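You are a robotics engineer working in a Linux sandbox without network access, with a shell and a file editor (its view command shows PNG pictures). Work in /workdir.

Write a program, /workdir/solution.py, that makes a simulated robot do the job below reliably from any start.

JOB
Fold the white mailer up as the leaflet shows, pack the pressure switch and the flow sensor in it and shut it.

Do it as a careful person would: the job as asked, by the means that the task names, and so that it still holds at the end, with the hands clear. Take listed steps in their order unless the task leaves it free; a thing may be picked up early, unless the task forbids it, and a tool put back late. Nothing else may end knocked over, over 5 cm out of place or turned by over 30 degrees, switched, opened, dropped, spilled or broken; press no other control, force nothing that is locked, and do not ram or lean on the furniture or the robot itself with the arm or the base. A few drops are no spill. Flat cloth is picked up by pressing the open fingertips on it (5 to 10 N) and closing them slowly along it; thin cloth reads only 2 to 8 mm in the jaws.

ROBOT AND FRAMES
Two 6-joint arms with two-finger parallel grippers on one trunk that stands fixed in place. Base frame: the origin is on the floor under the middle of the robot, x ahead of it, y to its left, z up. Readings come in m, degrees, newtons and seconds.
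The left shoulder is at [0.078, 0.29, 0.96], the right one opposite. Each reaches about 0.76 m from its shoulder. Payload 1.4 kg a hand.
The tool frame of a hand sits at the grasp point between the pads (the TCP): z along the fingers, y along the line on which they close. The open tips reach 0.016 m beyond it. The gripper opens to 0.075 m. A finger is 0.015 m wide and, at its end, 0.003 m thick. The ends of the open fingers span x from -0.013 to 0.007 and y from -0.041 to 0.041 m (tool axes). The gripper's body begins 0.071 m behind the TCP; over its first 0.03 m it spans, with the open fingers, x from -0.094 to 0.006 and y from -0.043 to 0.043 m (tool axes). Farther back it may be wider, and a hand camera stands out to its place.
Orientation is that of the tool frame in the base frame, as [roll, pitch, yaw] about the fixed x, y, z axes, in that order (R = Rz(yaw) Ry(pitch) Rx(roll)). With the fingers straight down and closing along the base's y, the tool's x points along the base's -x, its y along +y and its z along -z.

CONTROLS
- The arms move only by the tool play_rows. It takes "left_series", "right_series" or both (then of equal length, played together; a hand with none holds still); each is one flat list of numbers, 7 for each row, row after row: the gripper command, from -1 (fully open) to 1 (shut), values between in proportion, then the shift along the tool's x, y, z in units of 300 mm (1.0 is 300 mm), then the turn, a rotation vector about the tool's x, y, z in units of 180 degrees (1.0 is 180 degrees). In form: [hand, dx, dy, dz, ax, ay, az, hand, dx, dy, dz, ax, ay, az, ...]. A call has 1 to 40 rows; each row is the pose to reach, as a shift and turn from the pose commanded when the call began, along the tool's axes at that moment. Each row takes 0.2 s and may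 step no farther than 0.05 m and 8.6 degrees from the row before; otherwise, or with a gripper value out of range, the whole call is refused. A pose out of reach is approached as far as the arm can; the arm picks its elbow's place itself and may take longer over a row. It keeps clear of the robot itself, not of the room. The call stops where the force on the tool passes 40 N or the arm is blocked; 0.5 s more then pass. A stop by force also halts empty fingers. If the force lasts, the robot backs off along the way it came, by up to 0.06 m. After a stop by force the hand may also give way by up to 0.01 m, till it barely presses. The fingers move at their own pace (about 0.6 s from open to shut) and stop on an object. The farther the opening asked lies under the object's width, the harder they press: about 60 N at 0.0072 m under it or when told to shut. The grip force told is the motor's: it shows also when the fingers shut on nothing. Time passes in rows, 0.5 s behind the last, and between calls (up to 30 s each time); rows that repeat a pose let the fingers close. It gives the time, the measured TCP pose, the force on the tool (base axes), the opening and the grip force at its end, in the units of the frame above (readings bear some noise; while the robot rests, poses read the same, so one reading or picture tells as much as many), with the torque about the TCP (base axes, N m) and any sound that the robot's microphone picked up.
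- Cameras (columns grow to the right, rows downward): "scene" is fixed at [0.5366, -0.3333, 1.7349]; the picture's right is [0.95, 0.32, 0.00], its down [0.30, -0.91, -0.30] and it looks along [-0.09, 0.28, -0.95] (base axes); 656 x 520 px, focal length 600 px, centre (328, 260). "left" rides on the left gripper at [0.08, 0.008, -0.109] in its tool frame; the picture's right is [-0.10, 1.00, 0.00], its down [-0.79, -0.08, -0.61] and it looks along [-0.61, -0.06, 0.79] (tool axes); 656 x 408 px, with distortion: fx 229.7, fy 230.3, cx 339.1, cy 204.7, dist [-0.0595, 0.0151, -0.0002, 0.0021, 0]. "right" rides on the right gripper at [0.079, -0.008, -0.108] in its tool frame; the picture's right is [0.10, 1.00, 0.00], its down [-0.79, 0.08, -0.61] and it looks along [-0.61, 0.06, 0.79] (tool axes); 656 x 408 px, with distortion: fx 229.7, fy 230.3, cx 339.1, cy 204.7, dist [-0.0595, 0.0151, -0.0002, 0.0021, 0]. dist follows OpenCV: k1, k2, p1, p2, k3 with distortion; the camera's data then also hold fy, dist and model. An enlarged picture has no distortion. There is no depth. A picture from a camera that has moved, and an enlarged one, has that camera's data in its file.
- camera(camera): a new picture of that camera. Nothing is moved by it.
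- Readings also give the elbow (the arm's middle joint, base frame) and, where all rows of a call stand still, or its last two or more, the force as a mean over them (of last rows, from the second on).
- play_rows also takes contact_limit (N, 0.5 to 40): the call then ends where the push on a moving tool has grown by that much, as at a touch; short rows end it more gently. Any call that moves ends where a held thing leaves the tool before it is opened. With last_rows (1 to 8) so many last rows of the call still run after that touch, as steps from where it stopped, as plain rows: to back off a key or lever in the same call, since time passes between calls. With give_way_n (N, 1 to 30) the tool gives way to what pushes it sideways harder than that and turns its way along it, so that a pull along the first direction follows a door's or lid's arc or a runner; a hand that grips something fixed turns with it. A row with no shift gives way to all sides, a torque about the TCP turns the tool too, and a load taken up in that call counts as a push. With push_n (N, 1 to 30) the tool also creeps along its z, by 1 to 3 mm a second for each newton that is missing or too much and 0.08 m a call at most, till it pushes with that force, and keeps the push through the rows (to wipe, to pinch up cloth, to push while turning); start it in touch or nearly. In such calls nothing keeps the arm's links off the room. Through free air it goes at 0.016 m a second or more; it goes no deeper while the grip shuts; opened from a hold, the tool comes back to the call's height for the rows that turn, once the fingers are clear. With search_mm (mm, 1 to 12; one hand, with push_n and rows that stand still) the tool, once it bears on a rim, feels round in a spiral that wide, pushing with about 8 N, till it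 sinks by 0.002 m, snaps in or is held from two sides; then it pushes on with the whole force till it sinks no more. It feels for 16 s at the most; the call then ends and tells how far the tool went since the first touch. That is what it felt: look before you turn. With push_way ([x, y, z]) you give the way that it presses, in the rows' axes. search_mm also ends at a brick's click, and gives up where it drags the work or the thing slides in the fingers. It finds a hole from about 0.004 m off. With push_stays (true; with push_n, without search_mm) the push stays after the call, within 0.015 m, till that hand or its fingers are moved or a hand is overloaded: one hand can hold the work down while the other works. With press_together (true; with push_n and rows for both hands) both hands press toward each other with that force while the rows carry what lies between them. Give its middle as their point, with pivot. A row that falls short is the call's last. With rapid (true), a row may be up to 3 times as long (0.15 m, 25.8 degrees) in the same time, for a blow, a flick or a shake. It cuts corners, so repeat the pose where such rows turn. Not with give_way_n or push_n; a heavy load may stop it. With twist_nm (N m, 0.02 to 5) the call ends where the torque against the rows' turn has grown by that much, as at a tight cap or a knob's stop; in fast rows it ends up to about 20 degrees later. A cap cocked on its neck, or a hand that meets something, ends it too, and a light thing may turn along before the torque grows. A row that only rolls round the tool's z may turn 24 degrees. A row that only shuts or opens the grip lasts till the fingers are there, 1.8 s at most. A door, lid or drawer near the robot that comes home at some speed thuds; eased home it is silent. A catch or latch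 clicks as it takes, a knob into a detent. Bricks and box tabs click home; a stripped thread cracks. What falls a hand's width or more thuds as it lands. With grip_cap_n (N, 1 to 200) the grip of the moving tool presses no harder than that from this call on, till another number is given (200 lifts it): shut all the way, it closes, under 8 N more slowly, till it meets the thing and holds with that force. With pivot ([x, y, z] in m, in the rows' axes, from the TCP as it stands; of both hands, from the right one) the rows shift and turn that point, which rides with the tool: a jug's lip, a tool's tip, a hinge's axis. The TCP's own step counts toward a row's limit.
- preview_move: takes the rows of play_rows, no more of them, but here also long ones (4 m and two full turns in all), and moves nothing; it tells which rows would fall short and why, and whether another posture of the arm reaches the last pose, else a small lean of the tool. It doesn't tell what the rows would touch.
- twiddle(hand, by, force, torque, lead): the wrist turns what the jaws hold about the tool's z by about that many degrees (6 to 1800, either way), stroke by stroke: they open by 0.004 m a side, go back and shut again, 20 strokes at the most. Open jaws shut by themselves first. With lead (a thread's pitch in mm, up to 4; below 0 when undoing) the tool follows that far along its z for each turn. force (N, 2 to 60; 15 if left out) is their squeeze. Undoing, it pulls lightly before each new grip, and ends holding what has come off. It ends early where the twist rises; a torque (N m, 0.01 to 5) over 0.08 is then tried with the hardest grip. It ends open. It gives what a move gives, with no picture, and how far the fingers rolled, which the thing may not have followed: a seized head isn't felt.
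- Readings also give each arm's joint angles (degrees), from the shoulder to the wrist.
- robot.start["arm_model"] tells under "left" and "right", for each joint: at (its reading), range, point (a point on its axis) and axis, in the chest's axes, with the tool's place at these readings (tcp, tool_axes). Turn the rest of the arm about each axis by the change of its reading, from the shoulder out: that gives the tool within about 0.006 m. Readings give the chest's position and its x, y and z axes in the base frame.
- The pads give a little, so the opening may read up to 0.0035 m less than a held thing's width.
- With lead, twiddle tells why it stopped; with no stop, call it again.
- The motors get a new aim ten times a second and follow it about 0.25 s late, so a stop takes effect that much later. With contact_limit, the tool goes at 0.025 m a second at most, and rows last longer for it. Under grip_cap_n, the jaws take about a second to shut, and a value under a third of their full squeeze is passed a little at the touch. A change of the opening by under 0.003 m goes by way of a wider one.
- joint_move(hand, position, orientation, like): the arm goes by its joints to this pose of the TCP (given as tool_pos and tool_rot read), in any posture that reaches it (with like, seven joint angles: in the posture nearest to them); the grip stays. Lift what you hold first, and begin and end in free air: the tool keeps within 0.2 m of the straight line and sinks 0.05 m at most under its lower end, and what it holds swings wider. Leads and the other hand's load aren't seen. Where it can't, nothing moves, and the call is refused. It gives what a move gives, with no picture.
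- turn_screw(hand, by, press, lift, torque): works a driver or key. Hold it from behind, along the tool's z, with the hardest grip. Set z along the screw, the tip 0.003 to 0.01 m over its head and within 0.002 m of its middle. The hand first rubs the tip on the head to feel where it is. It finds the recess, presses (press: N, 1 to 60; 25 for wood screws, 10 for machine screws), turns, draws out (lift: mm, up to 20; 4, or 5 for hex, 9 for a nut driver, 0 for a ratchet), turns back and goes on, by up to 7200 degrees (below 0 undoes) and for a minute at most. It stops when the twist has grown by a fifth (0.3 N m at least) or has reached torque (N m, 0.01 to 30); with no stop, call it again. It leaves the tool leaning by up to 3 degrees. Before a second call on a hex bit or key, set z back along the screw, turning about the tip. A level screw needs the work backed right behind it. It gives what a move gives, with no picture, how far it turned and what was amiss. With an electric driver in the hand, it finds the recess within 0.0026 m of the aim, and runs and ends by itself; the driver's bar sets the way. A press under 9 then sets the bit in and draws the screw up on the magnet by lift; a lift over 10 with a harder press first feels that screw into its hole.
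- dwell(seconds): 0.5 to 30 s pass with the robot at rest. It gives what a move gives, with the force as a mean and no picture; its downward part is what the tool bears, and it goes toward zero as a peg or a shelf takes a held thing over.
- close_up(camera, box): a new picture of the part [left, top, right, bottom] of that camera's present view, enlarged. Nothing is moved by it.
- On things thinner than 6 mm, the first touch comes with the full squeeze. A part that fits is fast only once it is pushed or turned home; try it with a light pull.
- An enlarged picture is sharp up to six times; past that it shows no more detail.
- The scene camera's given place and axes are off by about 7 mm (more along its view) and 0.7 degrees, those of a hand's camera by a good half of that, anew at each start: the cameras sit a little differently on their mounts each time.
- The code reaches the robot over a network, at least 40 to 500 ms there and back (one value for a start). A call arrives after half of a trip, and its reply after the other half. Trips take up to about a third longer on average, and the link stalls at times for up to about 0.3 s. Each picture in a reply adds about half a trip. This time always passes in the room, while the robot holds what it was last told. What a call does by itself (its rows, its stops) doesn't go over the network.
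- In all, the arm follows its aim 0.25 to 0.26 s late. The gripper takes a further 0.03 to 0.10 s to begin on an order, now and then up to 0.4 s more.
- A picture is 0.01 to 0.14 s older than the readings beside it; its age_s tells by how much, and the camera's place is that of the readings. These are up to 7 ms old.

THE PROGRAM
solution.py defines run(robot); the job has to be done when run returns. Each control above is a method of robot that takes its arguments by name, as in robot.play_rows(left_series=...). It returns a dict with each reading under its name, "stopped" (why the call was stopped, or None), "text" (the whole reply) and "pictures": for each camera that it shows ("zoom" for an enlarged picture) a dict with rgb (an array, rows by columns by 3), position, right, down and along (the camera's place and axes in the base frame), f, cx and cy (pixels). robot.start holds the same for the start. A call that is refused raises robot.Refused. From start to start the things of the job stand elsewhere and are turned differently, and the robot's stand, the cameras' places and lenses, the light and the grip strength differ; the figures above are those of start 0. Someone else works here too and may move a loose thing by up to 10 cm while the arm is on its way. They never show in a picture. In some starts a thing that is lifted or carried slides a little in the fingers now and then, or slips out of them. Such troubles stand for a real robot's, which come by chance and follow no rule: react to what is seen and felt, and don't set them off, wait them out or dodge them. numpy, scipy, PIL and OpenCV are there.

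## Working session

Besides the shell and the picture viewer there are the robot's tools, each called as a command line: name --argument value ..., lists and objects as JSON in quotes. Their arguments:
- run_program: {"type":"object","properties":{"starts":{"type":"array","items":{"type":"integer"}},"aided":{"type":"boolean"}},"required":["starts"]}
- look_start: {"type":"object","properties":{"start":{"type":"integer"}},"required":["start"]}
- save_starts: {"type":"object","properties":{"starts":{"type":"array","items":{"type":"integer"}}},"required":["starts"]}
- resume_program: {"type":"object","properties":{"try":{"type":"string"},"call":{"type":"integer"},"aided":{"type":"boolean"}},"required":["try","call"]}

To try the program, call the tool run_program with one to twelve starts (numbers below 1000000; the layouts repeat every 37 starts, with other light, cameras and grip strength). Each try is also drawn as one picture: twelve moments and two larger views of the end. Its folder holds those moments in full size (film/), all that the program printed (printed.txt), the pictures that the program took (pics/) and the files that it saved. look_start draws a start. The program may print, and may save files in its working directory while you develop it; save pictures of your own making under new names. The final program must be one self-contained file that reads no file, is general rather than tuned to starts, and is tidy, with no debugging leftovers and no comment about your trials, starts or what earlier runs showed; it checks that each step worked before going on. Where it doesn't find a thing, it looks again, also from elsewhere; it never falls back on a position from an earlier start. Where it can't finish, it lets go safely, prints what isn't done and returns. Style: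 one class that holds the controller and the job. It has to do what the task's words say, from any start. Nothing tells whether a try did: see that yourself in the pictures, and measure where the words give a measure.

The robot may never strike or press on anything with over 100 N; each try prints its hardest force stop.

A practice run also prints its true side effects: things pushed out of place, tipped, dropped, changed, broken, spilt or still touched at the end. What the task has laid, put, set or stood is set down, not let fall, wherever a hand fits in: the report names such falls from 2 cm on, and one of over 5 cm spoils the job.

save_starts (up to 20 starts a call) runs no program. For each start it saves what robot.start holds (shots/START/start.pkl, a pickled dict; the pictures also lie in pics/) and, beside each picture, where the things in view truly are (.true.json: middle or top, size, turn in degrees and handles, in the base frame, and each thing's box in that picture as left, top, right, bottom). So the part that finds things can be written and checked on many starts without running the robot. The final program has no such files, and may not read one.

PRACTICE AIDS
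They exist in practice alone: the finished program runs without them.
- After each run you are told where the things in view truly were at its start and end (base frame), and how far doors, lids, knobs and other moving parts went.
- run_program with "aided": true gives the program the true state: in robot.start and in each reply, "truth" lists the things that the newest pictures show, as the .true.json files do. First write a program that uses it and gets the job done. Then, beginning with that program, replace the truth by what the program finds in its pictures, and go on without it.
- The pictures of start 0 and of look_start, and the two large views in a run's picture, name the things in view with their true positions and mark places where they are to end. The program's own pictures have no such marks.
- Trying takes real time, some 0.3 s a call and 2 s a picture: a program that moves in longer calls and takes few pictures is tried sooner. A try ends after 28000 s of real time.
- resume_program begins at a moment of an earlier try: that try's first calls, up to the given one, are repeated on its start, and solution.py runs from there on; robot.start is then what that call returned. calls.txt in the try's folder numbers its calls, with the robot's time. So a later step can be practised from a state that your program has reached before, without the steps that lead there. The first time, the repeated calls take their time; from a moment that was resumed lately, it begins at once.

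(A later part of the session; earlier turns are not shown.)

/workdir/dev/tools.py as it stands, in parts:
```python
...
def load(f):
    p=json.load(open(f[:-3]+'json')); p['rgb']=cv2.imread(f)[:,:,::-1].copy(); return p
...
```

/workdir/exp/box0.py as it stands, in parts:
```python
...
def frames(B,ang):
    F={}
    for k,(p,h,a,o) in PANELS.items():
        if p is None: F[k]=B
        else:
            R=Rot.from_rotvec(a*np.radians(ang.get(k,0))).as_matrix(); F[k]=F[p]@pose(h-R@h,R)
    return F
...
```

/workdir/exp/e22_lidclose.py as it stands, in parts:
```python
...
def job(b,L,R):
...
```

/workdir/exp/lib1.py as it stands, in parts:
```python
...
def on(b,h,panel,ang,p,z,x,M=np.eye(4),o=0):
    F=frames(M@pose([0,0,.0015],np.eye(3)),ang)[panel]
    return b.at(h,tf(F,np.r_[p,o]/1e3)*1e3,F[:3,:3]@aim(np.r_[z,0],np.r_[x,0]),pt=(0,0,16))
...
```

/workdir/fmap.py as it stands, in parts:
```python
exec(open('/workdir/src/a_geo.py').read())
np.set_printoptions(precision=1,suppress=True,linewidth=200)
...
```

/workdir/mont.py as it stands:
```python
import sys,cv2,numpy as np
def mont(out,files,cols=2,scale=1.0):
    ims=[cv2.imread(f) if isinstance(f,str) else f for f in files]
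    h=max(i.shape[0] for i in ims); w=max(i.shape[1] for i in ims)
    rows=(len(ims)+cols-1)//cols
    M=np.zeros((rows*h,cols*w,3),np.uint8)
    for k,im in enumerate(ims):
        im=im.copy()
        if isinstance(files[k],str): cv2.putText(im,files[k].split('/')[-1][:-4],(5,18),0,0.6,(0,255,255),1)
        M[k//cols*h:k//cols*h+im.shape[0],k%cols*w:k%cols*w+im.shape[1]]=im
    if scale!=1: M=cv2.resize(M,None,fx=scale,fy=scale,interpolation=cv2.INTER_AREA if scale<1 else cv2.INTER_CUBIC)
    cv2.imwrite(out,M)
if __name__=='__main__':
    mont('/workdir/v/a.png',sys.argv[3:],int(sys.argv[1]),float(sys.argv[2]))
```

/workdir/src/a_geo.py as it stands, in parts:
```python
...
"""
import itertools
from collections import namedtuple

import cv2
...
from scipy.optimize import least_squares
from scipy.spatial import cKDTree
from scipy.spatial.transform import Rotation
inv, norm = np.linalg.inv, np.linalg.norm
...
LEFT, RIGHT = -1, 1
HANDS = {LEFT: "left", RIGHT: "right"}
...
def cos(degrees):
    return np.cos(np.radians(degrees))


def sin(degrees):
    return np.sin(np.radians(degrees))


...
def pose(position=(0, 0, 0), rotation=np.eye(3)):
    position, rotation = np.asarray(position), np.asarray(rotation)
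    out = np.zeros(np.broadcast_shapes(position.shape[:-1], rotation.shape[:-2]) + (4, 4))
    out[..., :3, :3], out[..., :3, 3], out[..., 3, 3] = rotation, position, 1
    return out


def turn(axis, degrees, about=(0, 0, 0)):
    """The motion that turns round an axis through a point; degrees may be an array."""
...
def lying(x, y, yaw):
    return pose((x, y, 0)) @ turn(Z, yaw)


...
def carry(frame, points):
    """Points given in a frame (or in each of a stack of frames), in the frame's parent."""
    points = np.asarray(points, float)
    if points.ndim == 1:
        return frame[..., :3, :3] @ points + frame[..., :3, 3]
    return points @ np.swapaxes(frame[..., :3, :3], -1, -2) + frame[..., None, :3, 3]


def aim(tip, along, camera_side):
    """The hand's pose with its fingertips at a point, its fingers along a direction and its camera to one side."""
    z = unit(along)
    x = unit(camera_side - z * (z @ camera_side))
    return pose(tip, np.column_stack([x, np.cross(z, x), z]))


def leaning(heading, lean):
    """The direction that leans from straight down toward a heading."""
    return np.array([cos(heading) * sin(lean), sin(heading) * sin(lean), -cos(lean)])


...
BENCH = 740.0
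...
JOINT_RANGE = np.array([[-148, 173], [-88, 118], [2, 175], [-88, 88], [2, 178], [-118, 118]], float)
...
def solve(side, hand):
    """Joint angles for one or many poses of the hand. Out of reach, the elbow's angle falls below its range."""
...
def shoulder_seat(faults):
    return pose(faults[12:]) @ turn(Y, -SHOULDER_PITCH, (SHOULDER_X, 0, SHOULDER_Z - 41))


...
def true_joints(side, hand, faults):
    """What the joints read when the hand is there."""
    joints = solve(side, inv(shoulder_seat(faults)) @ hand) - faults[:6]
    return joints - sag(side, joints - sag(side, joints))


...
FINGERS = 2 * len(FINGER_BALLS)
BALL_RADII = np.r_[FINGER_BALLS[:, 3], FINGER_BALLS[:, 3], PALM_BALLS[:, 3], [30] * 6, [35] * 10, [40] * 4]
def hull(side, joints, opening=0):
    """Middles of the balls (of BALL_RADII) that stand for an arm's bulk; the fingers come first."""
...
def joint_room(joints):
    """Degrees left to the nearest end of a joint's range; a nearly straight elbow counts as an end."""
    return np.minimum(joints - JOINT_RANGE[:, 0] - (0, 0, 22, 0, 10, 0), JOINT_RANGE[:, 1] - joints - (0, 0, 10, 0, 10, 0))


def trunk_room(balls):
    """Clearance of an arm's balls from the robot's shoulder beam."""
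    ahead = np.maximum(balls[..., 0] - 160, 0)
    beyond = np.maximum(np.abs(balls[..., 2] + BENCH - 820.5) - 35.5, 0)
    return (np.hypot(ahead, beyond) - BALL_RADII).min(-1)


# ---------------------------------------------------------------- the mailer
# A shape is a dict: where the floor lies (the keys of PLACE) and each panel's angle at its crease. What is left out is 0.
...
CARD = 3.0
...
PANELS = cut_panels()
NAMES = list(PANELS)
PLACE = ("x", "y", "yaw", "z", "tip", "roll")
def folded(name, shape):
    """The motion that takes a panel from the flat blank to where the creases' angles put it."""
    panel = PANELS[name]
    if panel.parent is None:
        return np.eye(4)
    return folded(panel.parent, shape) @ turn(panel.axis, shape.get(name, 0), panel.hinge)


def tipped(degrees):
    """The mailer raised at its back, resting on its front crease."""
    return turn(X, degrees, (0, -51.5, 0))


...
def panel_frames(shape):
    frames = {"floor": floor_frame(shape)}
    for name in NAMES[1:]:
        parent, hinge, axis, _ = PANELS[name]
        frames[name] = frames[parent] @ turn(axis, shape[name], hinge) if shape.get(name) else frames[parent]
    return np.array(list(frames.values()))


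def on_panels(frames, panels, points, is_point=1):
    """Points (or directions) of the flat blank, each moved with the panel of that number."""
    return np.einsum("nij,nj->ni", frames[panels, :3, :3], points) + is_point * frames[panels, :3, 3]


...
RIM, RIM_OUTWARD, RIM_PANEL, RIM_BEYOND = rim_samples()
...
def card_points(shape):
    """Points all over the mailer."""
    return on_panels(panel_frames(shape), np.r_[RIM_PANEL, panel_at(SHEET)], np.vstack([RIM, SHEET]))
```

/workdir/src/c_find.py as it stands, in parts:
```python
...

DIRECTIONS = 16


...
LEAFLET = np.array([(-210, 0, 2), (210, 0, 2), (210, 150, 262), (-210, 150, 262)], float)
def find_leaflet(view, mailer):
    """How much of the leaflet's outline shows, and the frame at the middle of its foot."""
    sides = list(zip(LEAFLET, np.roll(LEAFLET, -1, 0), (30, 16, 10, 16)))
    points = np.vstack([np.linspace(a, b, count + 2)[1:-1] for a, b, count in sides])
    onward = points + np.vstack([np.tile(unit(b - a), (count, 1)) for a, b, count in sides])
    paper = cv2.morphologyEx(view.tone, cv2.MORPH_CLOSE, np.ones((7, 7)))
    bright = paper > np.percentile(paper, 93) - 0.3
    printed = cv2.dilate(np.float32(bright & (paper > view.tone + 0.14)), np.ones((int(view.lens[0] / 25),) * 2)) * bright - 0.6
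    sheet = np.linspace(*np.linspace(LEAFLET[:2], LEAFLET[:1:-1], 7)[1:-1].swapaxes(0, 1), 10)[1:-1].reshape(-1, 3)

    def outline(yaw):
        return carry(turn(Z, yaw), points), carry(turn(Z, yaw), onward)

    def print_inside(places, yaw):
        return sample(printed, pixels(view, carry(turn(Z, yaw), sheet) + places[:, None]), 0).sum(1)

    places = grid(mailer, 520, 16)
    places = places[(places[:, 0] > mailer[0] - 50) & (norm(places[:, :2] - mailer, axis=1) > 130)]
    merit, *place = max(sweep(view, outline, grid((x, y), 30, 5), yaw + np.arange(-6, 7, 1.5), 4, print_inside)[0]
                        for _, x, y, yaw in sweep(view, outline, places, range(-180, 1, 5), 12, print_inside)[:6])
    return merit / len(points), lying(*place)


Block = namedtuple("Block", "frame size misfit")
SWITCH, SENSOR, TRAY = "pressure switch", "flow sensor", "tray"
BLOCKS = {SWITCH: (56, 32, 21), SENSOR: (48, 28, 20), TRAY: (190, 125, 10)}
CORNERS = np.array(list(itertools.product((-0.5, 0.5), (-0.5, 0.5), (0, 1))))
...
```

View /workdir/v/a.png

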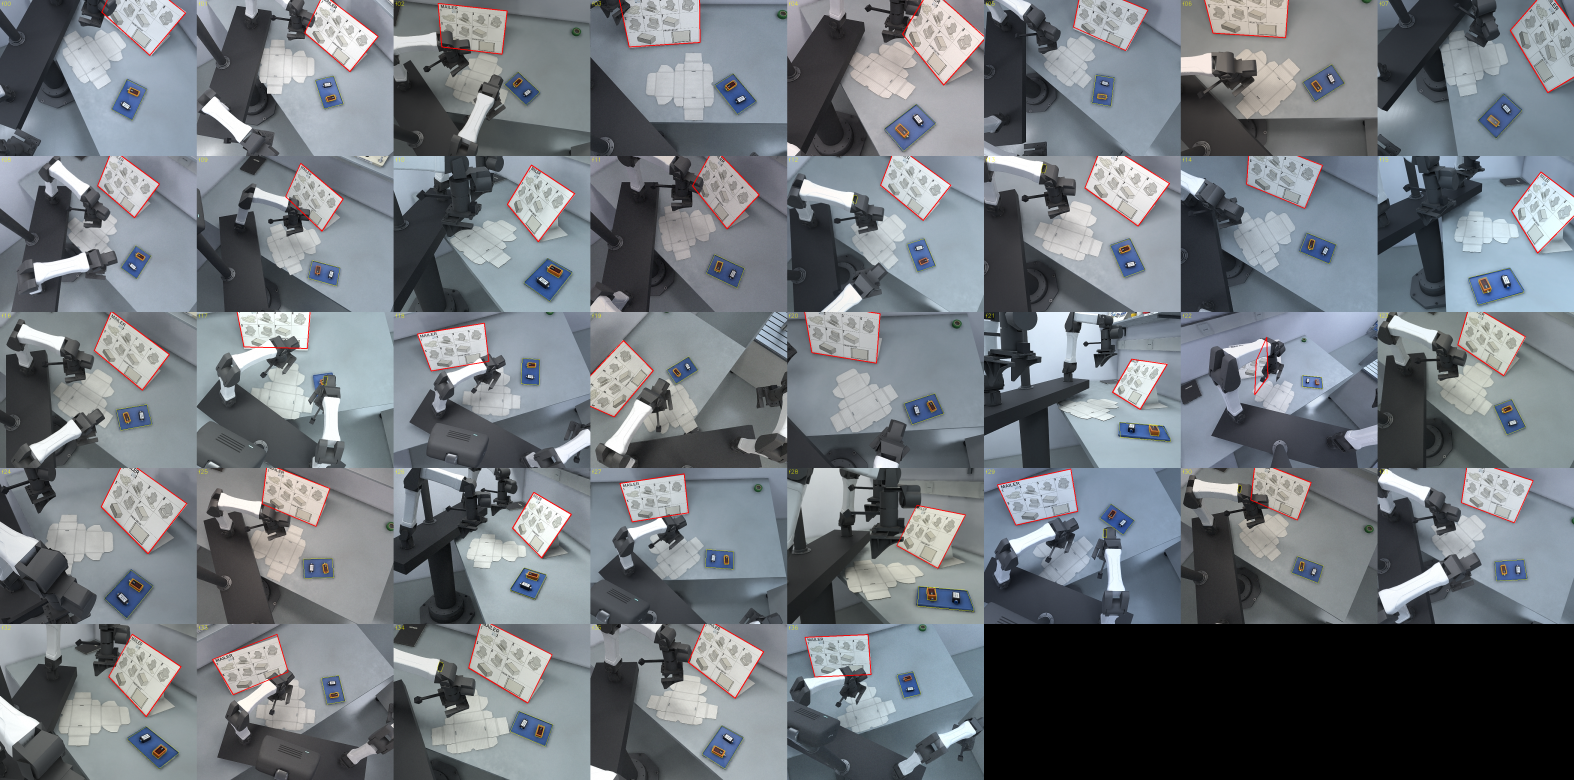

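```bash
cd /workdir; for r in 036 037; do echo "## $r"; sed -n '/^def job/,/^[A-Za-z_]*=\|^def run\|^import/p' runs/${r}_start14/solution.py | cut -c1-300 | head -16; cat runs/${r}_start14/out.txt | cut -c1-110; done; for r in 051 058; do echo "## $r"; sed -n '/^def job/,/^[A-Za-z_]*=\|^def run\|^import/p' runs/${r}_start14/solution.py | cut -c1-330 | head -12;done;  python3 - <<'E'
import pickle,glob,re
S={}
for f in glob.glob('/workdir/runs/*/log.pkl'):
    try: L=pickle.load(open(f,'rb'))
    except Exception: continue
    for l in L:
        r=l.get('reply',{}) if isinstance(l,dict) else {}
        if r.get('stopped'): S[re.sub(r'[-\d.]+|left|right','',r['stopped'])]=r['stopped']
        for k in r:
            if not re.match('(left|right)_|chest|time|text|stopped|truth',k): S[k[6:]]=k+' => '+str(r[k])[:130]
print(*S.values(),sep='\n')
E
```

```text
## 036
def job(b,L,R):
    O=lambda a,t=0:rot('x',-a)@rot('y',t)@aim([0,0,-1],[-1,0,0])
    sg=np.sign(O(0)[1,1]); p=np.array([-35,-44,3.])
    G=lambda a,g,k=None,N=22:(L(p,O(a),pt=(0,sg*(g/2+2),16)),g if k is None else k,[0,0,-N])
    b.mv('close',left=[G(-3,63,N=13)]*3+[G(-3,63)])
    b.mv('tilt',left=[G(19,63,0)],grip_cap_n=14,turn=5); dwell(b,3)
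    b.mv('open',left=[G(19,75,N=8)],grip_cap_n=200)
    b.mv('up',left=[G(19,75,N=0),L(p+[0,0,35])]); fix(b)
    def P(a,r,o=0,sl=25,hinge=a0 if 0 else None):
        w=np.array([0,-c(a),sn(a)]); n=np.array([0,sn(a),c(a)])
        return L(np.array([-30,-51.5,1.5])+r*w+o*n,aim(-w*c(sl)+[sn(sl),0,0],[-1,0,0]),pt=(0,0,16))
    Rm=b.B[:3,:3].T@P(30,50)[:3,:3]; lo=(0,-np.sign(Rm[2,1])*9,16)
    b.mv('round',left=[(L([-30,-120,40],Rm,pt=lo),18),L([-30,-116,5.5])]); b.cam('left')
    b.mv('in',left=[L([-30,-96,5.5])],step=.006); b.cam('left')
    b.mv('lift',left=[P(30,43,7)])
    b.mv('pinch',left=[(P(30,43),0)]*3); b.cam('left')
33 close: L c[-35 -44 3] t[-34.6 -47. 2.2] F[0.1 0.9 -21.5] o65 box[-6 -4 1] -40 0 |
34 tilt: L c[-35 -44 3] t[-34.2 -43. 2. ] F[-0.1 -0. -20.6] o62 | front=26
35 dwell: |
36 open: L c[-35 -44 3] t[-33.9 -45.7 3.7] F[-0.3 0.8 -9.1] o75 | front=9
37 up: L c[-35 -44 38] t[-35.3 -45.2 36.5] F[0.3 0.9 2.7] o75 box[-6 -4 2] -40 0 |
38 round: L c[-30 -116 5] t[-29.8 -113.3 43.8] F[2.2 79.4 -215.6] o18 box[0 0 2] -40 0 | left hand out of reac
## 037
def job(b,L,R):
    fix(b); U=50
    def P(a,r,o=0,sl=20,ah=None):
        w=lambda a:np.array([0,-c(a),sn(a)]); n=np.array([0,sn(a),c(a)])
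        return L(np.array([U,-51.5,1.5])+r*w(a)+o*n,aim(-w(ah or a)*c(sl)+[sn(sl),0,0],[-1,0,0]),pt=(0,0,16))
    Rm=b.B[:3,:3].T@P(30,50)[:3,:3]; lo=(0,-np.sign(Rm[2,1])*9,16)
    b.mv('round',left=[(L([U,-120,40],Rm,pt=lo),18),L([U,-116,4])]); b.cam('left')
    b.mv('in',left=[L([U,-95,4])],step=.006); peek(b,'left')
    b.mv('lift',left=[P(28,45,7)])
    b.mv('pinch',left=[(P(30,45),0)]*3); peek(b,'left')
    for a in (45,60,80): b.mv('fold',left=[(P(a,46),[0,0,-3])])
    b.mv('back',left=[(P(a,46),[0,0,0]) for a in (60,42)])
    b.mv('deep',left=[(P(42,46),16),P(42,22)]); peek(b,'left')
    b.mv('pinch',left=[(P(42,22),0)]*3)
    for a in (60,80,100,120,135,145): b.mv('fold',left=[(P(a,22,sl=30),[0,0,-4])])
    b.cam('left'); dwell(b,5)
38 round: L c[50 -116 4] t[51.3 -116.8 10.7] F[-1. -2.1 -7.1] o18 box[0 -1 8] -40 7 | front=7
40 in: L c[50 -95 4] t[51.1 -105. 11.3] F[-0.8 2.4 -4.6] o18 box[0 6 7] -40 6 | front=6
41 peek: |
42 lift: L c[50 -88 29] t[50.4 -89. 28.8] F[0.2 1.3 0. ] o18 box[-1 15 7] -41 5 | front=8
43 pinch: L c[50 -90 24] t[48.9 -88.8 23.1] F[-0.6 -2.2 0.8] o0 |
44 peek: |
45 fold: L c[50 -84 34] t[47.9 -86.3 27.4] F[-0.3 -1.4 1.3] o0 |
46 fold: L c[50 -75 41] t[47.7 -75.8 37.1] F[0.2 -1.2 0.5] o0 |
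47 fold: L c[50 -59 47] t[45.3 -58.5 43.2] F[0.1 -0.6 1.2] o0 |
48 back: L c[50 -86 32] t[49.8 -86. 32.6] F[-0.9 0.8 0.3] o0 |
49 deep: L c[50 -68 16] t[49.1 -67.7 16.7] F[1.1 0.8 -0.5] o16 |
50 peek: |
51 pinch: L c[50 -68 16] t[47.6 -67.6 14.4] F[-0.5 -0.7 1.5] o0 |
52 fold: L c[50 -62 21] t[43.8 -63.1 14.2] F[-0.7 -1.3 1.4] o0 |
53 fold: L c[50 -55 23] t[40.9 -54. 17.2] F[-0.3 -0.5 1.3] o0 |
54 fold: L c[50 -48 23] t[41.1 -45.5 17.7] F[0.3 -0.6 -0.6] o0 |
55 fold: L c[50 -40 21] t[43.8 -35.9 14.9] F[1.7 -2.2 -2.7] o0 |
56 fold: L c[50 -36 17] t[46. -31.4 10.1] F[1.1 -2.2 -1.2] o0 |
57 fold: L c[50 -33 14] t[47.6 -30.8 8.1] F[1.7 -1.4 -1.5] o0 box[-1 15 6] -41 5 |
59 dwell: |
60 back: L c[50 -52 23] t[46.1 -52.9 20.3] F[-0.8 0.5 1.7] o0 |
61 open: L c[50 -55 91] t[50.3 -54.5 92.1] F[0. -0.2 -0.9] o30 |
62 snap: |
## 051
def job(b,L,R):
    fix(b)
    b.mv('hold',right=[(wallpose(b,1),30)]+[(wallpose(b,1),0,[0,0,-10])]*2)
    b.mv('letgo',left=[(lidpose(b,-1,0,93),[0,0,0])]+[(lidpose(b,-1,0,93),40)]*2+[lidpose(b,-1,85,93)]); fix(b)
    ears(b,-1,84,87); flatear(b,-1); fix(b); sidewall(b,-1,wallpose)
    b.mv('open',left=[sidepose(b,-1,65,29,0,30,F=(0,0))]*3+[sidepose(b,-1,65,80,0,30,v=-30)],right=[sidepose(b,1,65,28,0,30,F=(0,0))]*3+[sidepose(b,1,65,80,0,30,v=-30)]); b.cam('right'); b.snap(SC,(0,0,30),.15)

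def run(robot):
## 058
def job(b,L,R):
    ang={'back':87,'lid':0}; H=lambda s,l=0:wingpose(b,s,{'back':87,'lid':l},52,1.5,0,v=143)
    b.mv('unpin',left=[(L([0,20,4]),0,[0,0,0]),L([0,20,30]),L([-21,-8,100])]); b.mv('hold',right=[H(1)+([0,0,-10],)])
    b.jmv('beside',left=wingpose(b,-1,ang,155,20,0)); b.snap(SC,(0,30,80),.15)
    s=-1; W=lambda *a,**k:wingpose(b,s,ang,*a,**k)
    b.mv('behind',left=[W(145,-20,0),W(101,-15,0)])
    f=lambda a:2*np.array([-s*sn(a),-c(a),0])*(0<a<130)
    for A in ((0,20,40),(60,80),(100,120),(140,160)): b.mv('wing',left=[W(72+30*c(a)+2*sn(a),30*sn(a)-4*c(a)+6*(a<95)*(a>0),min(a*.9,30*sn(a)+32),v=np.interp(a,[90,160],[157,145]))+(f(a),) for a in A],right=[H(1)+(brace(f(a)*.7,[-90,50,105],[52,55,93],10),) for a in A])
    b.mv('flat',left=[W(50,7,24,v=143),H(-1),H(-1)],right=[H(1)+([0,0,-4],)]); b.snap(SC,(0,30,80),.15)
    for l in (15,30,44): b.mv('lower',**{HN[s]:[H(s,l)+([0,0,-3],)] for s in HN})
    b.snap(SC,(0,30,80),.15); wingoff(b,1,{'back':87,'lid':44}); b.snap(SC,(0,30,80),.15)
    C=lambda *a,**k:corner(b,*a,back=87,**k)
arm_model => {'left': {'at': [41.15, 11.55, 0.0, 83.22, 85.08, 90.32, 40.9], 'range': [[-148.0, 173.0], [-88.0, 118.0], [0.0, 0.0], [2.0, 175.0
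left joints allow a turn about the tool's z of => [50.0, -190.0]
right joints allow a turn about the tool's z of => [80.0, -160.0]
stopped in row 1 (left hand): the force on the tool passed its limit at 40 N (the readings are from after the stop); the commanded pose is now the measured one
stops so far => 1, the hardest at 40 N
taken => 
right hand out of reach, approached as far as the arm can => row 22 (row 22: the arm would meet the other arm; short by 0.006 m and 4.0 degrees)
5.96 times; it has an f, cx and cy of its own => 
stopped in row 2 (left hand): the held thing left the tool; the commanded pose is now the measured one
left hand out of reach, approached as far as the arm can => row 7 (row 7: the arm would meet the other arm; short by 0.01 m and 6.0 degrees)
```

```bash
cd /workdir; for r in 033 034 035; do echo "## $r"; sed -n '/^def job/,/^[A-Za-z_]*=\|^def run\|^import/p' runs/${r}_start14/solution.py | cut -c1-240 | head -9; cat runs/${r}_start14/out.txt | cut -c1-110 | tail -7; done; python3 - <<'E'
import pickle
L=pickle.load(open('/workdir/runs/052_start14/log.pkl','rb'))
for l in L:
    r=l['reply']
    if 'click' in r['text']: print([ (k,v) for k,v in r.items() if 'heard' in k], [t for t in r['text'].split('\n') if 'click' in t])
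E
```

```text
## 033
def job(b,L,R):
    O=lambda a,t=0:rot('x',-a)@rot('y',t)@aim([0,0,-1],[-1,0,0])
    sg=np.sign(O(0)[1,1]); p=np.array([-35,-42,3.])
    for cap,t,A,turn in ((4,0,(8,8,8,8,8,12,14,16,20),8),(2,0,(8,14,20,30),8),(6,0,(25,),8),(4,8,(8,14,20,30),8),(4,-8,(8,14,20,30),8)):
        G=lambda a,g,dv=0,k=1:(L(p+[0,dv,0],O(a,t),pt=(0,sg*g/2,16)),g*k)
        b.say('---',cap,t,A)
        b.mv('down',left=[(L(p+4*Z,O(-3,t),pt=(0,sg*36,16)),72),(L(p),[0,0,-13])])
        b.mv('close',left=[G(-3,63,-4)]*3)
        b.mv('cap',left=[G(-3,63,-4,0)]*3,grip_cap_n=cap)
--- 4 -8 (8, 14, 20, 30)
63 down: L c[-35 -42 3] t[-36. -41.2 3.3] F[0. -0.3 -13.2] o72 box[0 0 1] -40 0 |
64 close: L c[-35 -46 3] t[-37.2 -46.8 3.9] F[0.5 1.3 -15.1] o63 box[0 -1 1] -40 0 |
65 cap: L c[-35 -46 3] t[-36.9 -47.8 3.9] F[0.6 1.3 -15.9] o58 box[0 0 1] -40 0 |
66 tilt: L c[-35 -46 3] t[-36.8 -38.6 2.7] F[0. -2.3 -11.9] o29 box[0 -4 1] -40 0 |
67 open: L c[-35 -46 3] t[-36.6 -52.3 4.1] F[0.5 2.2 -15.9] o74 |
68 up: L c[-35 -42 23] t[-34.7 -41.5 23.6] F[-0.4 0.3 -0.6] o75 box[0 -1 2] -40 0 |
## 034
def job(b,L,R):
    O=lambda a,t=0:rot('x',-a)@rot('y',t)@aim([0,0,-1],[-1,0,0])
    OR=lambda l:aim(lean([-.4,1],l),[-1,-.4,0]); OL=lambda l:aim(lean([1,0],l),[0,-1,0])
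    sg=np.sign(O(0)[1,1]); p=np.array([-35,-42,3.])
    G=lambda a,g,dv=0,k=1:(L(p+[0,dv,0],O(a),pt=(0,sg*g/2,16)),g*k)
    b.mv('close',left=[G(-3,63,-4)]*3)
    b.mv('cap',left=[G(-3,63,-4,0)]*3+[G(6,64,-4,0)],grip_cap_n=6,turn=3)
    b.jmv('over',right=(R([60,-125,50],OR(50),pt=(0,0,16)),0))
    b.mv('down',right=[R([60,-122,4.5])])
53 dwell: box[5 18 1] -27 0 |
54 fold: R c[55 -29 40] t[55.2 -35.5 34.5] F[0.2 0.6 3.7] o0 | front=79
55 fold: R c[55 -39 45] t[55.8 -44.6 38.7] F[-0.1 0.2 3. ] o0 | front=68
56 fold: R c[55 -51 47] t[55.5 -53.9 41.8] F[0.7 -1.1 2.6] o0 | front=60
57 fold: R c[55 -63 45] t[54.6 -64.4 42.1] F[1.4 -2. 2.3] o0 | front=53
58 fold: R c[55 -74 41] t[55.7 -74.4 38.5] F[0.9 -1.1 1.7] o0 |
59 snap: |
## 035
def job(b,L,R):
    O=lambda a,t=0:rot('x',-a)@rot('y',t)@aim([0,0,-1],[-1,0,0])
    sg=np.sign(O(0)[1,1]); p=np.array([-35,-44,3.])
    G=lambda a,g,k=None,N=22:(L(p,O(a),pt=(0,sg*(g/2+2),16)),g if k is None else k,[0,0,-N])
    b.mv('close',left=[G(-3,63,N=13)]*3+[G(-3,63)])
    for a in (10,20,32,45): b.mv('tilt',left=[G(a,64-a/15,0)],grip_cap_n=12,turn=5)
    b.mv('back',left=[G(35,62,0)],grip_cap_n=12)
    b.mv('open',left=[G(35,75,N=12),G(5,75,N=12)],grip_cap_n=200)
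    b.mv('close',left=[G(5,58,0,18)],grip_cap_n=10)
37 tilt: L c[-35 -44 3] t[-31.3 -31.7 -12.1] F[0.6 1.3 -10.6] o16 box[-5 -6 1] -40 0 |
38 back: L c[-35 -44 3] t[-29.9 -27.8 -11.8] F[0.6 -0.2 -8. ] o1 box[-4 -7 1] -39 0 |
39 open: L c[-35 -44 3] t[-32.3 -50.9 3.3] F[-0.5 2.4 -13.6] o74 |
40 close: L c[-35 -44 3] t[-32.2 -52. 2.8] F[-0.4 2.2 -18.6] o59 box[-5 -8 1] -39 0 |
41 tilt: L c[-35 -44 3] t[-32. -53.3 2.3] F[-0.5 3.2 -15.2] o52 box[-4 -5 1] -40 0 | front=20
42 tilt: L c[-35 -44 3] t[-31.9 -55.4 3.2] F[-0.3 4.9 -13.8] o52 | front=30
43 tilt: L c[-35 -44 3] t[-33.3 -55.3 4.4] F[0. 0. 0.] o39 box[-4 -4 2] -40 0 | front=13 STOP
[('heard', 'click')] ['heard: click']
```

```bash
cd /workdir; cat > src/d_acts.py <<'E'


# ---------------------------------------------------------------- what the hands do, in the mailer's frame
# An act is a list of beats; a beat is one hand's move, or a tuple of moves that both hands make together.

Move = namedtuple("Move", "side hand opening force moment", defaults=(0, 0 * Z, 0 * Z))


def moves_of(beat):
    return [beat] if isinstance(beat, Move) else list(beat)


def placed(frame, move):
    return Move(move.side, frame @ move.hand, move.opening, frame[:3, :3] @ move.force, frame[:3, :3] @ move.moment)


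def led(move, motion=np.eye(4), press=0):
    """A hold carried along with a motion, pressing down with so many newtons."""
    return Move(move.side, motion @ move.hand, move.opening, -press * Z)


def backed(move, distance, opening):
    return Move(move.side, move.hand @ pose(-distance * Z), opening)


def braced(hold, pusher, press):
    """A hold that sets itself against most of the other hand's level push."""
    force = -0.7 * pusher.force * (1, 1, 0)
    return hold._replace(force=force - press * Z, moment=np.cross((pusher.hand - hold.hand)[:3, 3], force))


def taking(hold, distance, opening):
    return [backed(hold, distance, opening), backed(hold, 0, opening), backed(hold, 0, 0)]


def leaving(hold, distance, opening):
    return taking(hold, distance, opening)[::-1]


def in_panel(name, shape, spot, along, camera_side, ahead=0):
    """A hand that lies in a panel's plane, so that its jaws close on the card."""
    return folded(name, shape) @ aim((*spot, CARD / 2 + ahead), (*along, 0), (*camera_side, 0))


def off_panel(name, shape, spot, behind):
    """A point behind a panel, on the side that ends up outside."""
    return carry(folded(name, shape), (*spot, CARD / 2 - behind))


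def refold(name, shape, **angles):
    """The motion of a panel when some creases change to these angles."""
    return folded(name, {**shape, **angles}) @ inv(folded(name, shape))


def viewpoint(side, target, heading, lean, distance, roll=0):
    """A shut hand whose camera looks at a point, past the fingers."""
    ray = leaning(heading, lean)
    eye = aim(target - distance * ray, ray, leaning(heading, lean - 90)) @ turn(Z, roll) @ turn(Y, 17)
    return Move(side, eye @ pose((-80, 0, 125)))


def prying(tilt, opening, press, height=CARD, shut=False):
    """The left hand stands with one finger on the floor; the other one is at the front wall's edge."""
    inner = pose((-35, -44 + 0.4 * (opening - 63), height)) @ turn(X, -tilt) @ aim(0 * Z, -Z, -X)
    return Move(LEFT, inner @ pose(-(opening / 2 + 2) * Y), 0 if shut else opening, -press * Z)


PRY_DOWN = [prying(-3, 72, 0, 50), prying(-3, 72, 0, 8), prying(-3, 72, 13), prying(-3, 63, 13), prying(-3, 63, 18)]
PRY_UP = [prying(-3, 63, 22, shut=True)] + [prying(tilt, 63, 22, shut=True) for tilt in (1, 5, 10, 15, 19)]
PRY_OFF = [prying(19, 75, 8), prying(19, 75, 0), prying(19, 75, 0, 60)]


def front_pusher(angle, radius=44, behind=5, force=0, lean=55):
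    tip = off_panel("front", {"front": angle}, (30, -51.5 - radius), behind)
    return Move(RIGHT, aim(tip, leaning(105, lean), -X), 0, force * np.array([0, sin(angle), cos(angle)]))


UNDER_FRONT = [front_pusher(30, 95), front_pusher(0, 75, -4), front_pusher(0, 44, -4), front_pusher(22, 42)]


def overfolding(pusher, angle):
    """Pushes the front wall from that angle as far over as it goes, so that it springs back to upright."""
    return ([pusher(a, force=3 * (a > 80)) for a in np.arange(165, angle, -15)[::-1]]
            + [pusher(a) for a in (140, 120, 100, 80)] + [pusher(75, 80, 15)])


def upright_pusher(angle, radius=44, behind=5, force=0):
    move = front_pusher(angle, radius, behind, force)
    return move._replace(hand=aim(move.hand[:3, 3], leaning(135, 35), X - Y))


def pinning(spot, heading):
    """The left hand comes down and presses on the floor."""
    def finger(height, press=0):
        return Move(LEFT, aim((*spot, CARD) - height * leaning(heading, 22), leaning(heading, 35), -Z), 0, -press * Z)

    return [finger(90), finger(25), finger(4), finger(0, 18)]


def front_hold(shape):
    return Move(RIGHT, in_panel("front", shape, (45, -81.5), (0, 1), (-1, 0)))


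def lid_hold(side, shape):
    return Move(side, in_panel("lid", shape, (side * 56, 160), (-side * cos(35), -sin(35)), (0, -1)))


def raising_back(hold, shape):
    """Folds the back wall far over by the lid while the tipped mailer comes down on the bench."""
    def at(back, tip):
        return led(hold, tipped(tip) @ refold("lid", shape, back=back, lid=0) @ tipped(-shape["tip"]), 3 * (tip == 0))

    return [at(15, 0.7 * shape["tip"]), at(32, 0.35 * shape["tip"])] + [at(back, 0) for back in (50, 70, 90, 110, 130, 144, 144, 125, 105, 86)]


def folding_ears(side, shape):
    """A finger pushes first the back ear and then the front ear far round."""
    def finger(end, angle, radius=None, behind=6, up=0):
        name = ("back ear" if end > 0 else "front ear", side)
        if end > 0:
            tilt, swing, height, usual = np.interp(angle, (0, 60), (24, 10)), -angle / 10, 24, 27 + angle / 10
        else:
            tilt, swing, height, usual = np.interp(angle, (0, 140), (25, -10)), 0, 18, 35 + max(0, angle - 60) / 14
        tip = off_panel(name, {**shape, name: angle}, (side * (80 + (radius or usual)), end * (51.5 + height)), behind) + up * Z
        return Move(side, pose(tip) @ turn(X, tilt) @ turn(Z, side * swing) @ aim(0 * Z, leaning(90 + 90 * side, 48), side * X))

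    def swing_in(end):
        return [finger(end, a) for a in (0, 20, 40, 60, 80, 100, 120, 135, 150, 150)] + [finger(end, a, 40, 9) for a in (120, 90, 60)]

    above = finger(-1, 60, 60, 8, 45)
    return ([finger(1, 0, 75, 20, 30), finger(1, 0, 65, 20), finger(1, 0, 30, 20)] + swing_in(1)
            + [above, finger(-1, 0, 50, 14, 45), finger(-1, 0, 35, 14)] + swing_in(-1) + [above])


def flattening_ear(side):
    """The jaws press the front ear flat against the front wall, which makes it stand square."""
    def jaws(u, v, height, opening):
        return Move(side, aim((side * u, v - opening / 2, height), leaning(90 + 90 * side, 48), side * X), opening)

    return [jaws(*numbers) for numbers in ((125, -18, 60, 50), (115, -18, 24, 50), (70, -18, 24, 50), (55, -22, 24, 46), (47, -32, 24, 32),
                                           (46, -40, 24, 18), (46, -50, 24, 0), (46, -50, 24, 0), (46, -40, 24, 16), (50, -25, 24, 32),
                                           (75, -14, 24, 45), (125, -14, 60, 50))]


def wall_jaws(side, u, height, lean, opening=0, force=(0, 0)):
    """The inner finger's tip at a place in the side wall's section; the hand leans outward."""
    middle = (side * (u + opening / 2 * cos(lean)), -3, height - opening / 2 * sin(lean))
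    return Move(side, pose(middle) @ turn(Y, side * lean) @ aim(0 * Z, leaning(90, 30), -Y), opening, np.array([side * force[0], 0, force[1]]))


def under_side(side, hold):
    """The holding hand rolls the mailer so that the other one gets under the side panel."""
    rolled = led(hold, turn(Y, -9 * side, (-83 * side, 0, 0)))
    return [wall_jaws(side, 215, 60, 55), led(hold), (rolled, wall_jaws(side, 215, 30, 55)), wall_jaws(side, 212, 12, 55),
            wall_jaws(side, 178, 12, 55), wall_jaws(side, 178, 30, 55), led(hold), led(hold, press=12)]


def raising_side(side):
    radius = {angle: np.interp(angle, (20, 60), (97, 90)) for angle in (25, 35, 45, 55, 65, 75, 82, 88)}
    return [wall_jaws(side, 83.3 + r * cos(a), 1.5 + r * sin(a), 55, 0, (-sin(a), cos(a))) for a, r in radius.items()]


def rolling(side):
    """One finger rolls the inner wall over the ears while the other one stays outside the outer wall."""
    act = []
    for angle in range(15, 151, 15):
        u, height = 80 - 33 * sin(angle) + 4.85 * cos(angle), 56.6 + 33 * cos(angle) + 4.85 * sin(angle)
        lean = np.interp(angle, (0, 45, 90, 135, 170), (55, 50, 30, 10, 0))
        opening = max(0, (np.interp(angle, (0, 30, 120, 170), (85, 89, 88, 85.5)) - u) / cos(lean))
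        act.append(wall_jaws(side, u, height, lean, opening, (-2.5 * max(cos(angle), 0), -2.5 * sin(angle))))
    return act


def locking(side):
    """The jaws squeeze the double wall and rock it till its tab clicks into the floor."""
    return ([wall_jaws(side, 66, 31, -2, 20), wall_jaws(side, 71, 31, -2, 10), wall_jaws(side, 71, 31, -2, 10)]
            + [wall_jaws(side, 80, 30, lean, 0, (0, -2)) for lean in (3, 3, 7, 7, 0, -4, -4, -8, -8, -10, 0)])


def off_side(side):
    return [wall_jaws(side, 65, 30, 0, 30)] * 2 + [led(wall_jaws(side, 65, 90, 0, 30), pose(-30 * Y))]


def pressing_top(side):
    def finger(height, press=0):
        return Move(side, aim((side * 78, -15, height), leaning(90 + 17 * side, 8), side * X), 0, -press * Z)

    return [finger(90), finger(62), finger(58, 18), finger(58, 18), finger(60), finger(90)]


def wing_jaws(side, shape, u, ahead, opening=0, v=None):
    """The pushing finger's tip at u, so far ahead of the lid; the other finger is behind it."""
    spot = (side * u, v or 143 + (u - 52) * 0.3)
    return Move(side, in_panel("lid", shape, spot, (-side * cos(32), -sin(32)), (0, -1), ahead - opening / 2), opening)


def folding_wing(side, shape):
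    """A finger sweeps the wing round, and the jaws end up pressing it flat on the lid."""
    sweep_round = [wing_jaws(side, shape, 72 + 30 * cos(a) + 2 * sin(a), 30 * sin(a) - 4 * cos(a) + 6 * (0 < a < 95),
                             min(0.9 * a, 30 * sin(a) + 32), np.interp(a, (90, 160), (157, 145)))
                   ._replace(force=2 * np.array([-side * sin(a), -cos(a), 0]) * (0 < a < 130)) for a in range(0, 161, 20)]
    return ([wing_jaws(side, shape, 150, -20), wing_jaws(side, shape, 101, -15)] + sweep_round
            + [wing_jaws(side, shape, 50, 7, 24)] + [wing_jaws(side, shape, 52, 1.5)] * 3)


def off_wing(side, shape):
    return [wing_jaws(side, shape, *numbers) for numbers in ((52, 1.5), (55, 9, 18), (62, 14, 26), (80, 14, 26, 160), (125, 10, 26, 185))]


def astride(front_finger, lean, opening, force):
    """The right hand with one finger ahead of the other, the front one at a point."""
    hand = pose(front_finger) @ turn(X, lean) @ aim(opening / 2 * Y, leaning(180, 20), X)
    return Move(RIGHT, hand, opening, np.array(force, float))


def tuck_jaws(shape, lean, gap, force=(0, 0, 0), behind=0):
    """One finger on the outside of the tuck, the other one that gap behind the lid."""
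    front = off_panel("tuck", shape, (5, 242), CARD / 2 + behind)
    normal = folded("lid", shape)[:3, 2]
    span = (off_panel("lid", shape, (0, 150), CARD / 2) - front) @ normal / (turn(X, lean)[:3, 1] @ normal)
    return astride(front, lean, min(72, max(0, span) + gap), force)


def folding_tuck(hold, shape):
    def jaws(a):
        force = np.interp(a, (0, 25, 75, 120), (1, 7, 7, 2)) * np.array([0, -cos(0.85 * a + 42), -sin(0.85 * a + 42)])
        return tuck_jaws({**shape, "tuck": a}, 20, np.interp(a, (0, 80), (20, 0)), force)

    start = tuck_jaws({**shape, "tuck": 0}, 20, 20, behind=8)
    return [backed(start, 40, start.opening), start] + [(jaws(a), braced(hold, jaws(a), 3)) for a in range(0, 106, 15)]


def lowering_lid(hold, shape):
    """Both hands swing the lid down till the tuck's edge is inside the front wall."""
    jaws = {lid: tuck_jaws({**shape, "lid": lid, "tuck": 113}, 20 + 0.6 * (lid - 43), 3, (0, 3, -2)) for lid in (43, 50, 57, 63, 68)}
    return [(move, braced(led(hold, refold("lid", shape, lid=lid)), move, 2)) for lid, move in jaws.items()]


def shutting(hold, shape):
    """The right hand's back finger takes the lid over from the left hand and presses it home."""
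    def finger(lid, press, lean=5, opening=55):
        tip = off_panel("lid", {**shape, "lid": lid}, (5, 174.6), CARD / 2)
        return astride(tip - opening * turn(X, lean)[:3, 1], lean, opening, -press * Z)

    def drawn(distance, rise):
        return led(backed(hold, distance, 18), pose(-rise * folded("lid", shape)[:3, 2]))

    return [(finger(69, 4, 30, 44), led(hold)), finger(69, 4, 15, 50), finger(69, 4), drawn(0, 5), drawn(10, 6), drawn(50, 10), drawn(70, 20),
            finger(78, 5), finger(85, 6), finger(90, 8), finger(92, 14), finger(92, 14), finger(88, 0), finger(50, 0)]
E
cat > src/e_plan.py <<'E'


# ---------------------------------------------------------------- where there is room to work

TRUNK = Block(pose((0, 0, 785 - BENCH)), (320, 760, 71), 0)
STATIONS = np.array(list(itertools.product(range(280, 580, 10), range(-260, 240, 12), range(-150, 20, 4))), float)


def block_room(block, points):
    """Distance of points from a block; below 0 inside."""
    beyond = np.abs(carry(inv(block.frame), points) - block.size[2] / 2 * Z) - np.array(block.size) / 2
    return norm(np.maximum(beyond, 0), axis=-1) + np.minimum(beyond.max(-1), 0)


def arms_room(balls, others):
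    squares = (balls ** 2).sum(-1)[..., None] + (others ** 2).sum(-1)[..., None, :] - 2 * balls @ np.swapaxes(others, -1, -2)
    return (np.sqrt(np.abs(squares)) - BALL_RADII - BALL_RADII[:, None]).min((-1, -2))


def frames_at(places):
    return pose(places * (1, 1, 0)) @ turn(Z, places[:, 2])


def line(start, end, step):
    return np.linspace(start, end, int(np.abs((end - start) / step).max()) + 2)


def route(start, goal, room, wanted, step, detours):
    """The corners of a way from start to goal that keeps the wanted room (less near its ends), by up to two detours; and what it lacks."""
    ends = room(np.array([start, goal]))

    def lack(a, b):
        points = line(a, b, step)
        near_ends = [have - 2 + np.abs((points - end) / step).max(1) for end, have in zip((start, goal), ends)]
        return max(0, (np.minimum(wanted, np.minimum(*near_ends)) - room(points)).max())

    best = (lack(start, goal), [start, goal])
    tried = []
    for via in sorted(detours, key=lambda via: norm((via - start) / step) + norm((via - goal) / step)):
        if not best[0] or len(tried) > 60:
            break
        if room(via[None])[0] >= min(wanted, *ends):
            tried.append((via, lack(start, via), lack(via, goal)))
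            best = min(best, (max(tried[-1][1:]), [start, via, goal]), key=lambda way: way[0])
    firsts, seconds = (sorted(tried, key=lambda entry: entry[leg])[:10] for leg in (1, 2))
    for (a, first, _), (b, _, last) in itertools.product(firsts, seconds):
        if max(first, last) < best[0]:
            best = min(best, (max(first, last, lack(a, b)), [start, a, b, goal]), key=lambda way: way[0])
    return best[::-1]
E
cat > src/f_class.py <<'E'


class Snag(Exception):
    """A step did not go as it should."""


class MailerPacker:
    """Drives both arms and does the job."""

    # ------------------------------------------------------------ room

    def bench_room(self, points):
        """How far points lie inside the part of the bench that things were seen to lie on."""
        return -(points[..., :2] @ self.bench[:, :2].T + self.bench[:, 2]).max(-1)

    def things_room(self, points, radii=0):
        return np.min([(block_room(block, points) - radii).min(-1) for block in [TRUNK, *self.things.values()]], 0)

    def mailer_room(self, frames, shape):
        points = on_panels(panel_frames({name: shape.get(name, 0) for name in NAMES}), RIM_PANEL, RIM)
        points = points[np.unique(np.round(points / 16), axis=0, return_index=True)[1]]
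        return np.minimum(self.things_room(carry(frames, points)), self.bench_room(carry(frames, PANELS["floor"].outline)).min(-1) + 15)

    def leeway(self, act, shapes, frames):
        """For each frame: the least leeway that an act has there, in joints' ranges and in clearances. 1 is just enough."""
        least, alive = np.full(len(frames), 3.0), np.arange(len(frames))

        def narrow(leeway):
            least[alive] = np.minimum(least[alive], leeway)
            return alive[least[alive] >= min(-1, least[alive].max())]

        def joints(move):
            faults = self.faults[move.side]
            return solve(move.side, inv(shoulder_seat(faults)) @ frames[alive] @ move.hand) - faults[:6]

        def balls(move):
            return hull(move.side, solve(move.side, frames[alive] @ move.hand), move.opening)

        for beat in act:
            for move in moves_of(beat):
                alive = narrow(joint_room(joints(move)).min(1) / 6)
        for shape in shapes:
            alive = narrow(self.mailer_room(frames[alive], shape) / 14)
        alive = alive[np.argsort(-least[alive])[:1200]]
        arms = {}
        for beat in act:
            for move in moves_of(beat):
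                arms[move.side] = balls(move)
                narrow((self.things_room(arms[move.side], BALL_RADII) - 4) / 10)
            if len(arms) == 2:
                narrow((arms_room(arms[LEFT], arms[RIGHT]) - 4) / 10)
        return np.where(np.isin(np.arange(len(frames)), alive), least, -99)
E
python3 - <<'E'
s=open('/workdir/src/a_geo.py').read()
a=s.index("def trunk_room"); b=s.index("# ---------------------------------------------------------------- the mailer")
s=s[:a]+s[b:]
s=s.replace("import cKDTree","import ConvexHull, cKDTree").replace("import itertools\n","import itertools\nimport re\n")
open('/workdir/src/a_geo.py','w').write(s)
s=open('/workdir/src/c_find.py').read()
s=s.replace("return merit / len(points), lying(*place)","return Block(lying(*place) @ turn(X, 60) @ pose((0, 151, -100)), (420, 302, 100), 0) if merit > 0.35 * len(points) else None")
s=s.replace("How much of the leaflet's outline shows, and the frame at the middle of its foot.","The block that the leaflet on its stand takes up, if the view shows it.")
s=s.replace('Block = namedtuple("Block", "frame size misfit")\n','').replace("DIRECTIONS = 16\n",'Block = namedtuple("Block", "frame size misfit")\nDIRECTIONS = 16\n')
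open('/workdir/src/c_find.py','w').write(s)
E
cat >> dev/tools.py <<'E'
def world(s):
    """a packer with the true layout of start s"""
    L=pickle.load(open('/workdir/v/layouts.pkl','rb'))[s]; F,T,cam=pickle.load(open(f'/workdir/v/leaf{s}.pkl','rb'))
    if s==22: F=lying(500,380,-47)
    if s==17: T=lying(500,-70,-50)
    p=MailerPacker.__new__(MailerPacker); p.faults={k:np.zeros(15) for k in HANDS}; p.L=L
    p.things={'leaflet':Block(F@turn(X,60)@pose((0,151,-100)),(420,302,100),0),TRAY:Block(T@pose(-3*Z),(190,125,14),0)}
    for k in(SWITCH,SENSOR):
        if k.split()[1] in L: p.things[k]=Block(pose(4*Z)@lying(*L[k.split()[1]]),BLOCKS[k],0)
    p.shape=dict(zip(PLACE,L['mailer']))
    p.bench=ConvexHull(np.vstack([card_points(p.shape),carry(F,LEAFLET[:2]),carry(T,CORNERS*BLOCKS[TRAY])])[:,:2]).equations
    return p
def study(act,shapes,starts=range(37),S=None):
    S=STATIONS if S is None else S; o=[]
    for s in starts:
        m=world(s).leeway(act,shapes,frames_at(S)); o.append(f'{s}:{m.max():.1f}/{(m>1).sum()}@'+','.join(f'{v:.0f}' for v in S[m.argmax()]))
    print('  '.join(o),flush=True)
def why(p,act,place,shapes=(),lim=1.5):
    F=lying(*place); A={}; W={}
    def rec(k,v,i):
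        if v<W.get(k,(lim,))[0]: W[k]=(round(float(v),1),i)
    for i,b in enumerate(act):
        for m in moves_of(b):
            q=true_joints(m.side,F@m.hand,p.faults[m.side]); n='LR'[m.side>0]
            for j,v in enumerate(joint_room(q)): rec(f'{n}j{j+1}'+'-+'[int(q[j]>JOINT_RANGE[j].mean())],v/6,i)
            A[m.side]=hull(m.side,solve(m.side,F@m.hand),m.opening)
            for k,B in dict(p.things,trunk=TRUNK).items(): rec(n+k,((block_room(B,A[m.side])-BALL_RADII).min()-4)/10,i)
            rec(n+'table',(A[m.side][FINGERS:,2]-BALL_RADII[FINGERS:]).min()/5,i)
        if len(A)==2: rec('arms',(arms_room(A[-1],A[1])-4)/10,i)
    for i,s in enumerate(shapes): rec('card',p.mailer_room(F[None],s)[0]/14,i)
    rec('bench',(p.bench_room(carry(F,PANELS["floor"].outline)).min()+15)/14,0)
    print(place,W)
E
cat > t5.py <<'E'
exec(open('/workdir/dev/tools.py').read())
T=(14,3,4,9,17,24,25,30,33); t=time.time()
pin=pinning((10,22),-10)
A=PRY_DOWN[:1]+UNDER_FRONT[:2]+PRY_DOWN+PRY_UP+UNDER_FRONT[2:]+PRY_OFF+pin+overfolding(front_pusher,22)
study(A,[{}],T); print(time.time()-t); why(world(14),A,(400,50,-42),[{}])
sh={'front':84,'tip':18}; fh=front_hold(sh); lh=led(lid_hold(LEFT,sh),tipped(18))
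B=taking(fh,60,30)+[led(fh,tipped(t)) for t in(25,50)]+taking(lh,60,70)+leaving(led(fh,tipped(50)),60,40)+[Move(RIGHT,aim((150,-200,150),-Z,-Y))]+raising_back(lh,sh)
study(B,[{}],T); why(world(14),B,(420,20,-45),[{}])
E
python3 t5.py
```

```text
14:2.0/846@400,4,-22  3:2.0/259@370,52,-6  4:1.4/16@330,172,-14  9:2.0/142@350,196,-18  17:0.4/0@320,160,-22  24:2.0/52@400,-56,-42  25:0.7/0@330,112,-18  30:2.0/373@380,172,-22  33:1.8/48@360,112,6
39.0542151927948
(400, 50, -42) {'card': (0.4, 0)}
14:1.6/25@440,-104,-34  3:1.0/1@420,16,-22  4:-0.1/0@400,-8,-38  9:-0.1/0@410,136,-22  17:-0.3/0@400,-92,-30  24:1.7/101@440,-56,-30  25:-0.1/0@400,-56,-30  30:-0.0/0@410,124,-22  33:-0.1/0@400,-152,-42
(420, 20, -45) {'Lj5-': (-0.3, 5), 'Lleaflet': (-7.8, 5), 'Rj3+': (1.1, 10), 'Ltrunk': (0.6, 19), 'card': (1.1, 0)}
```

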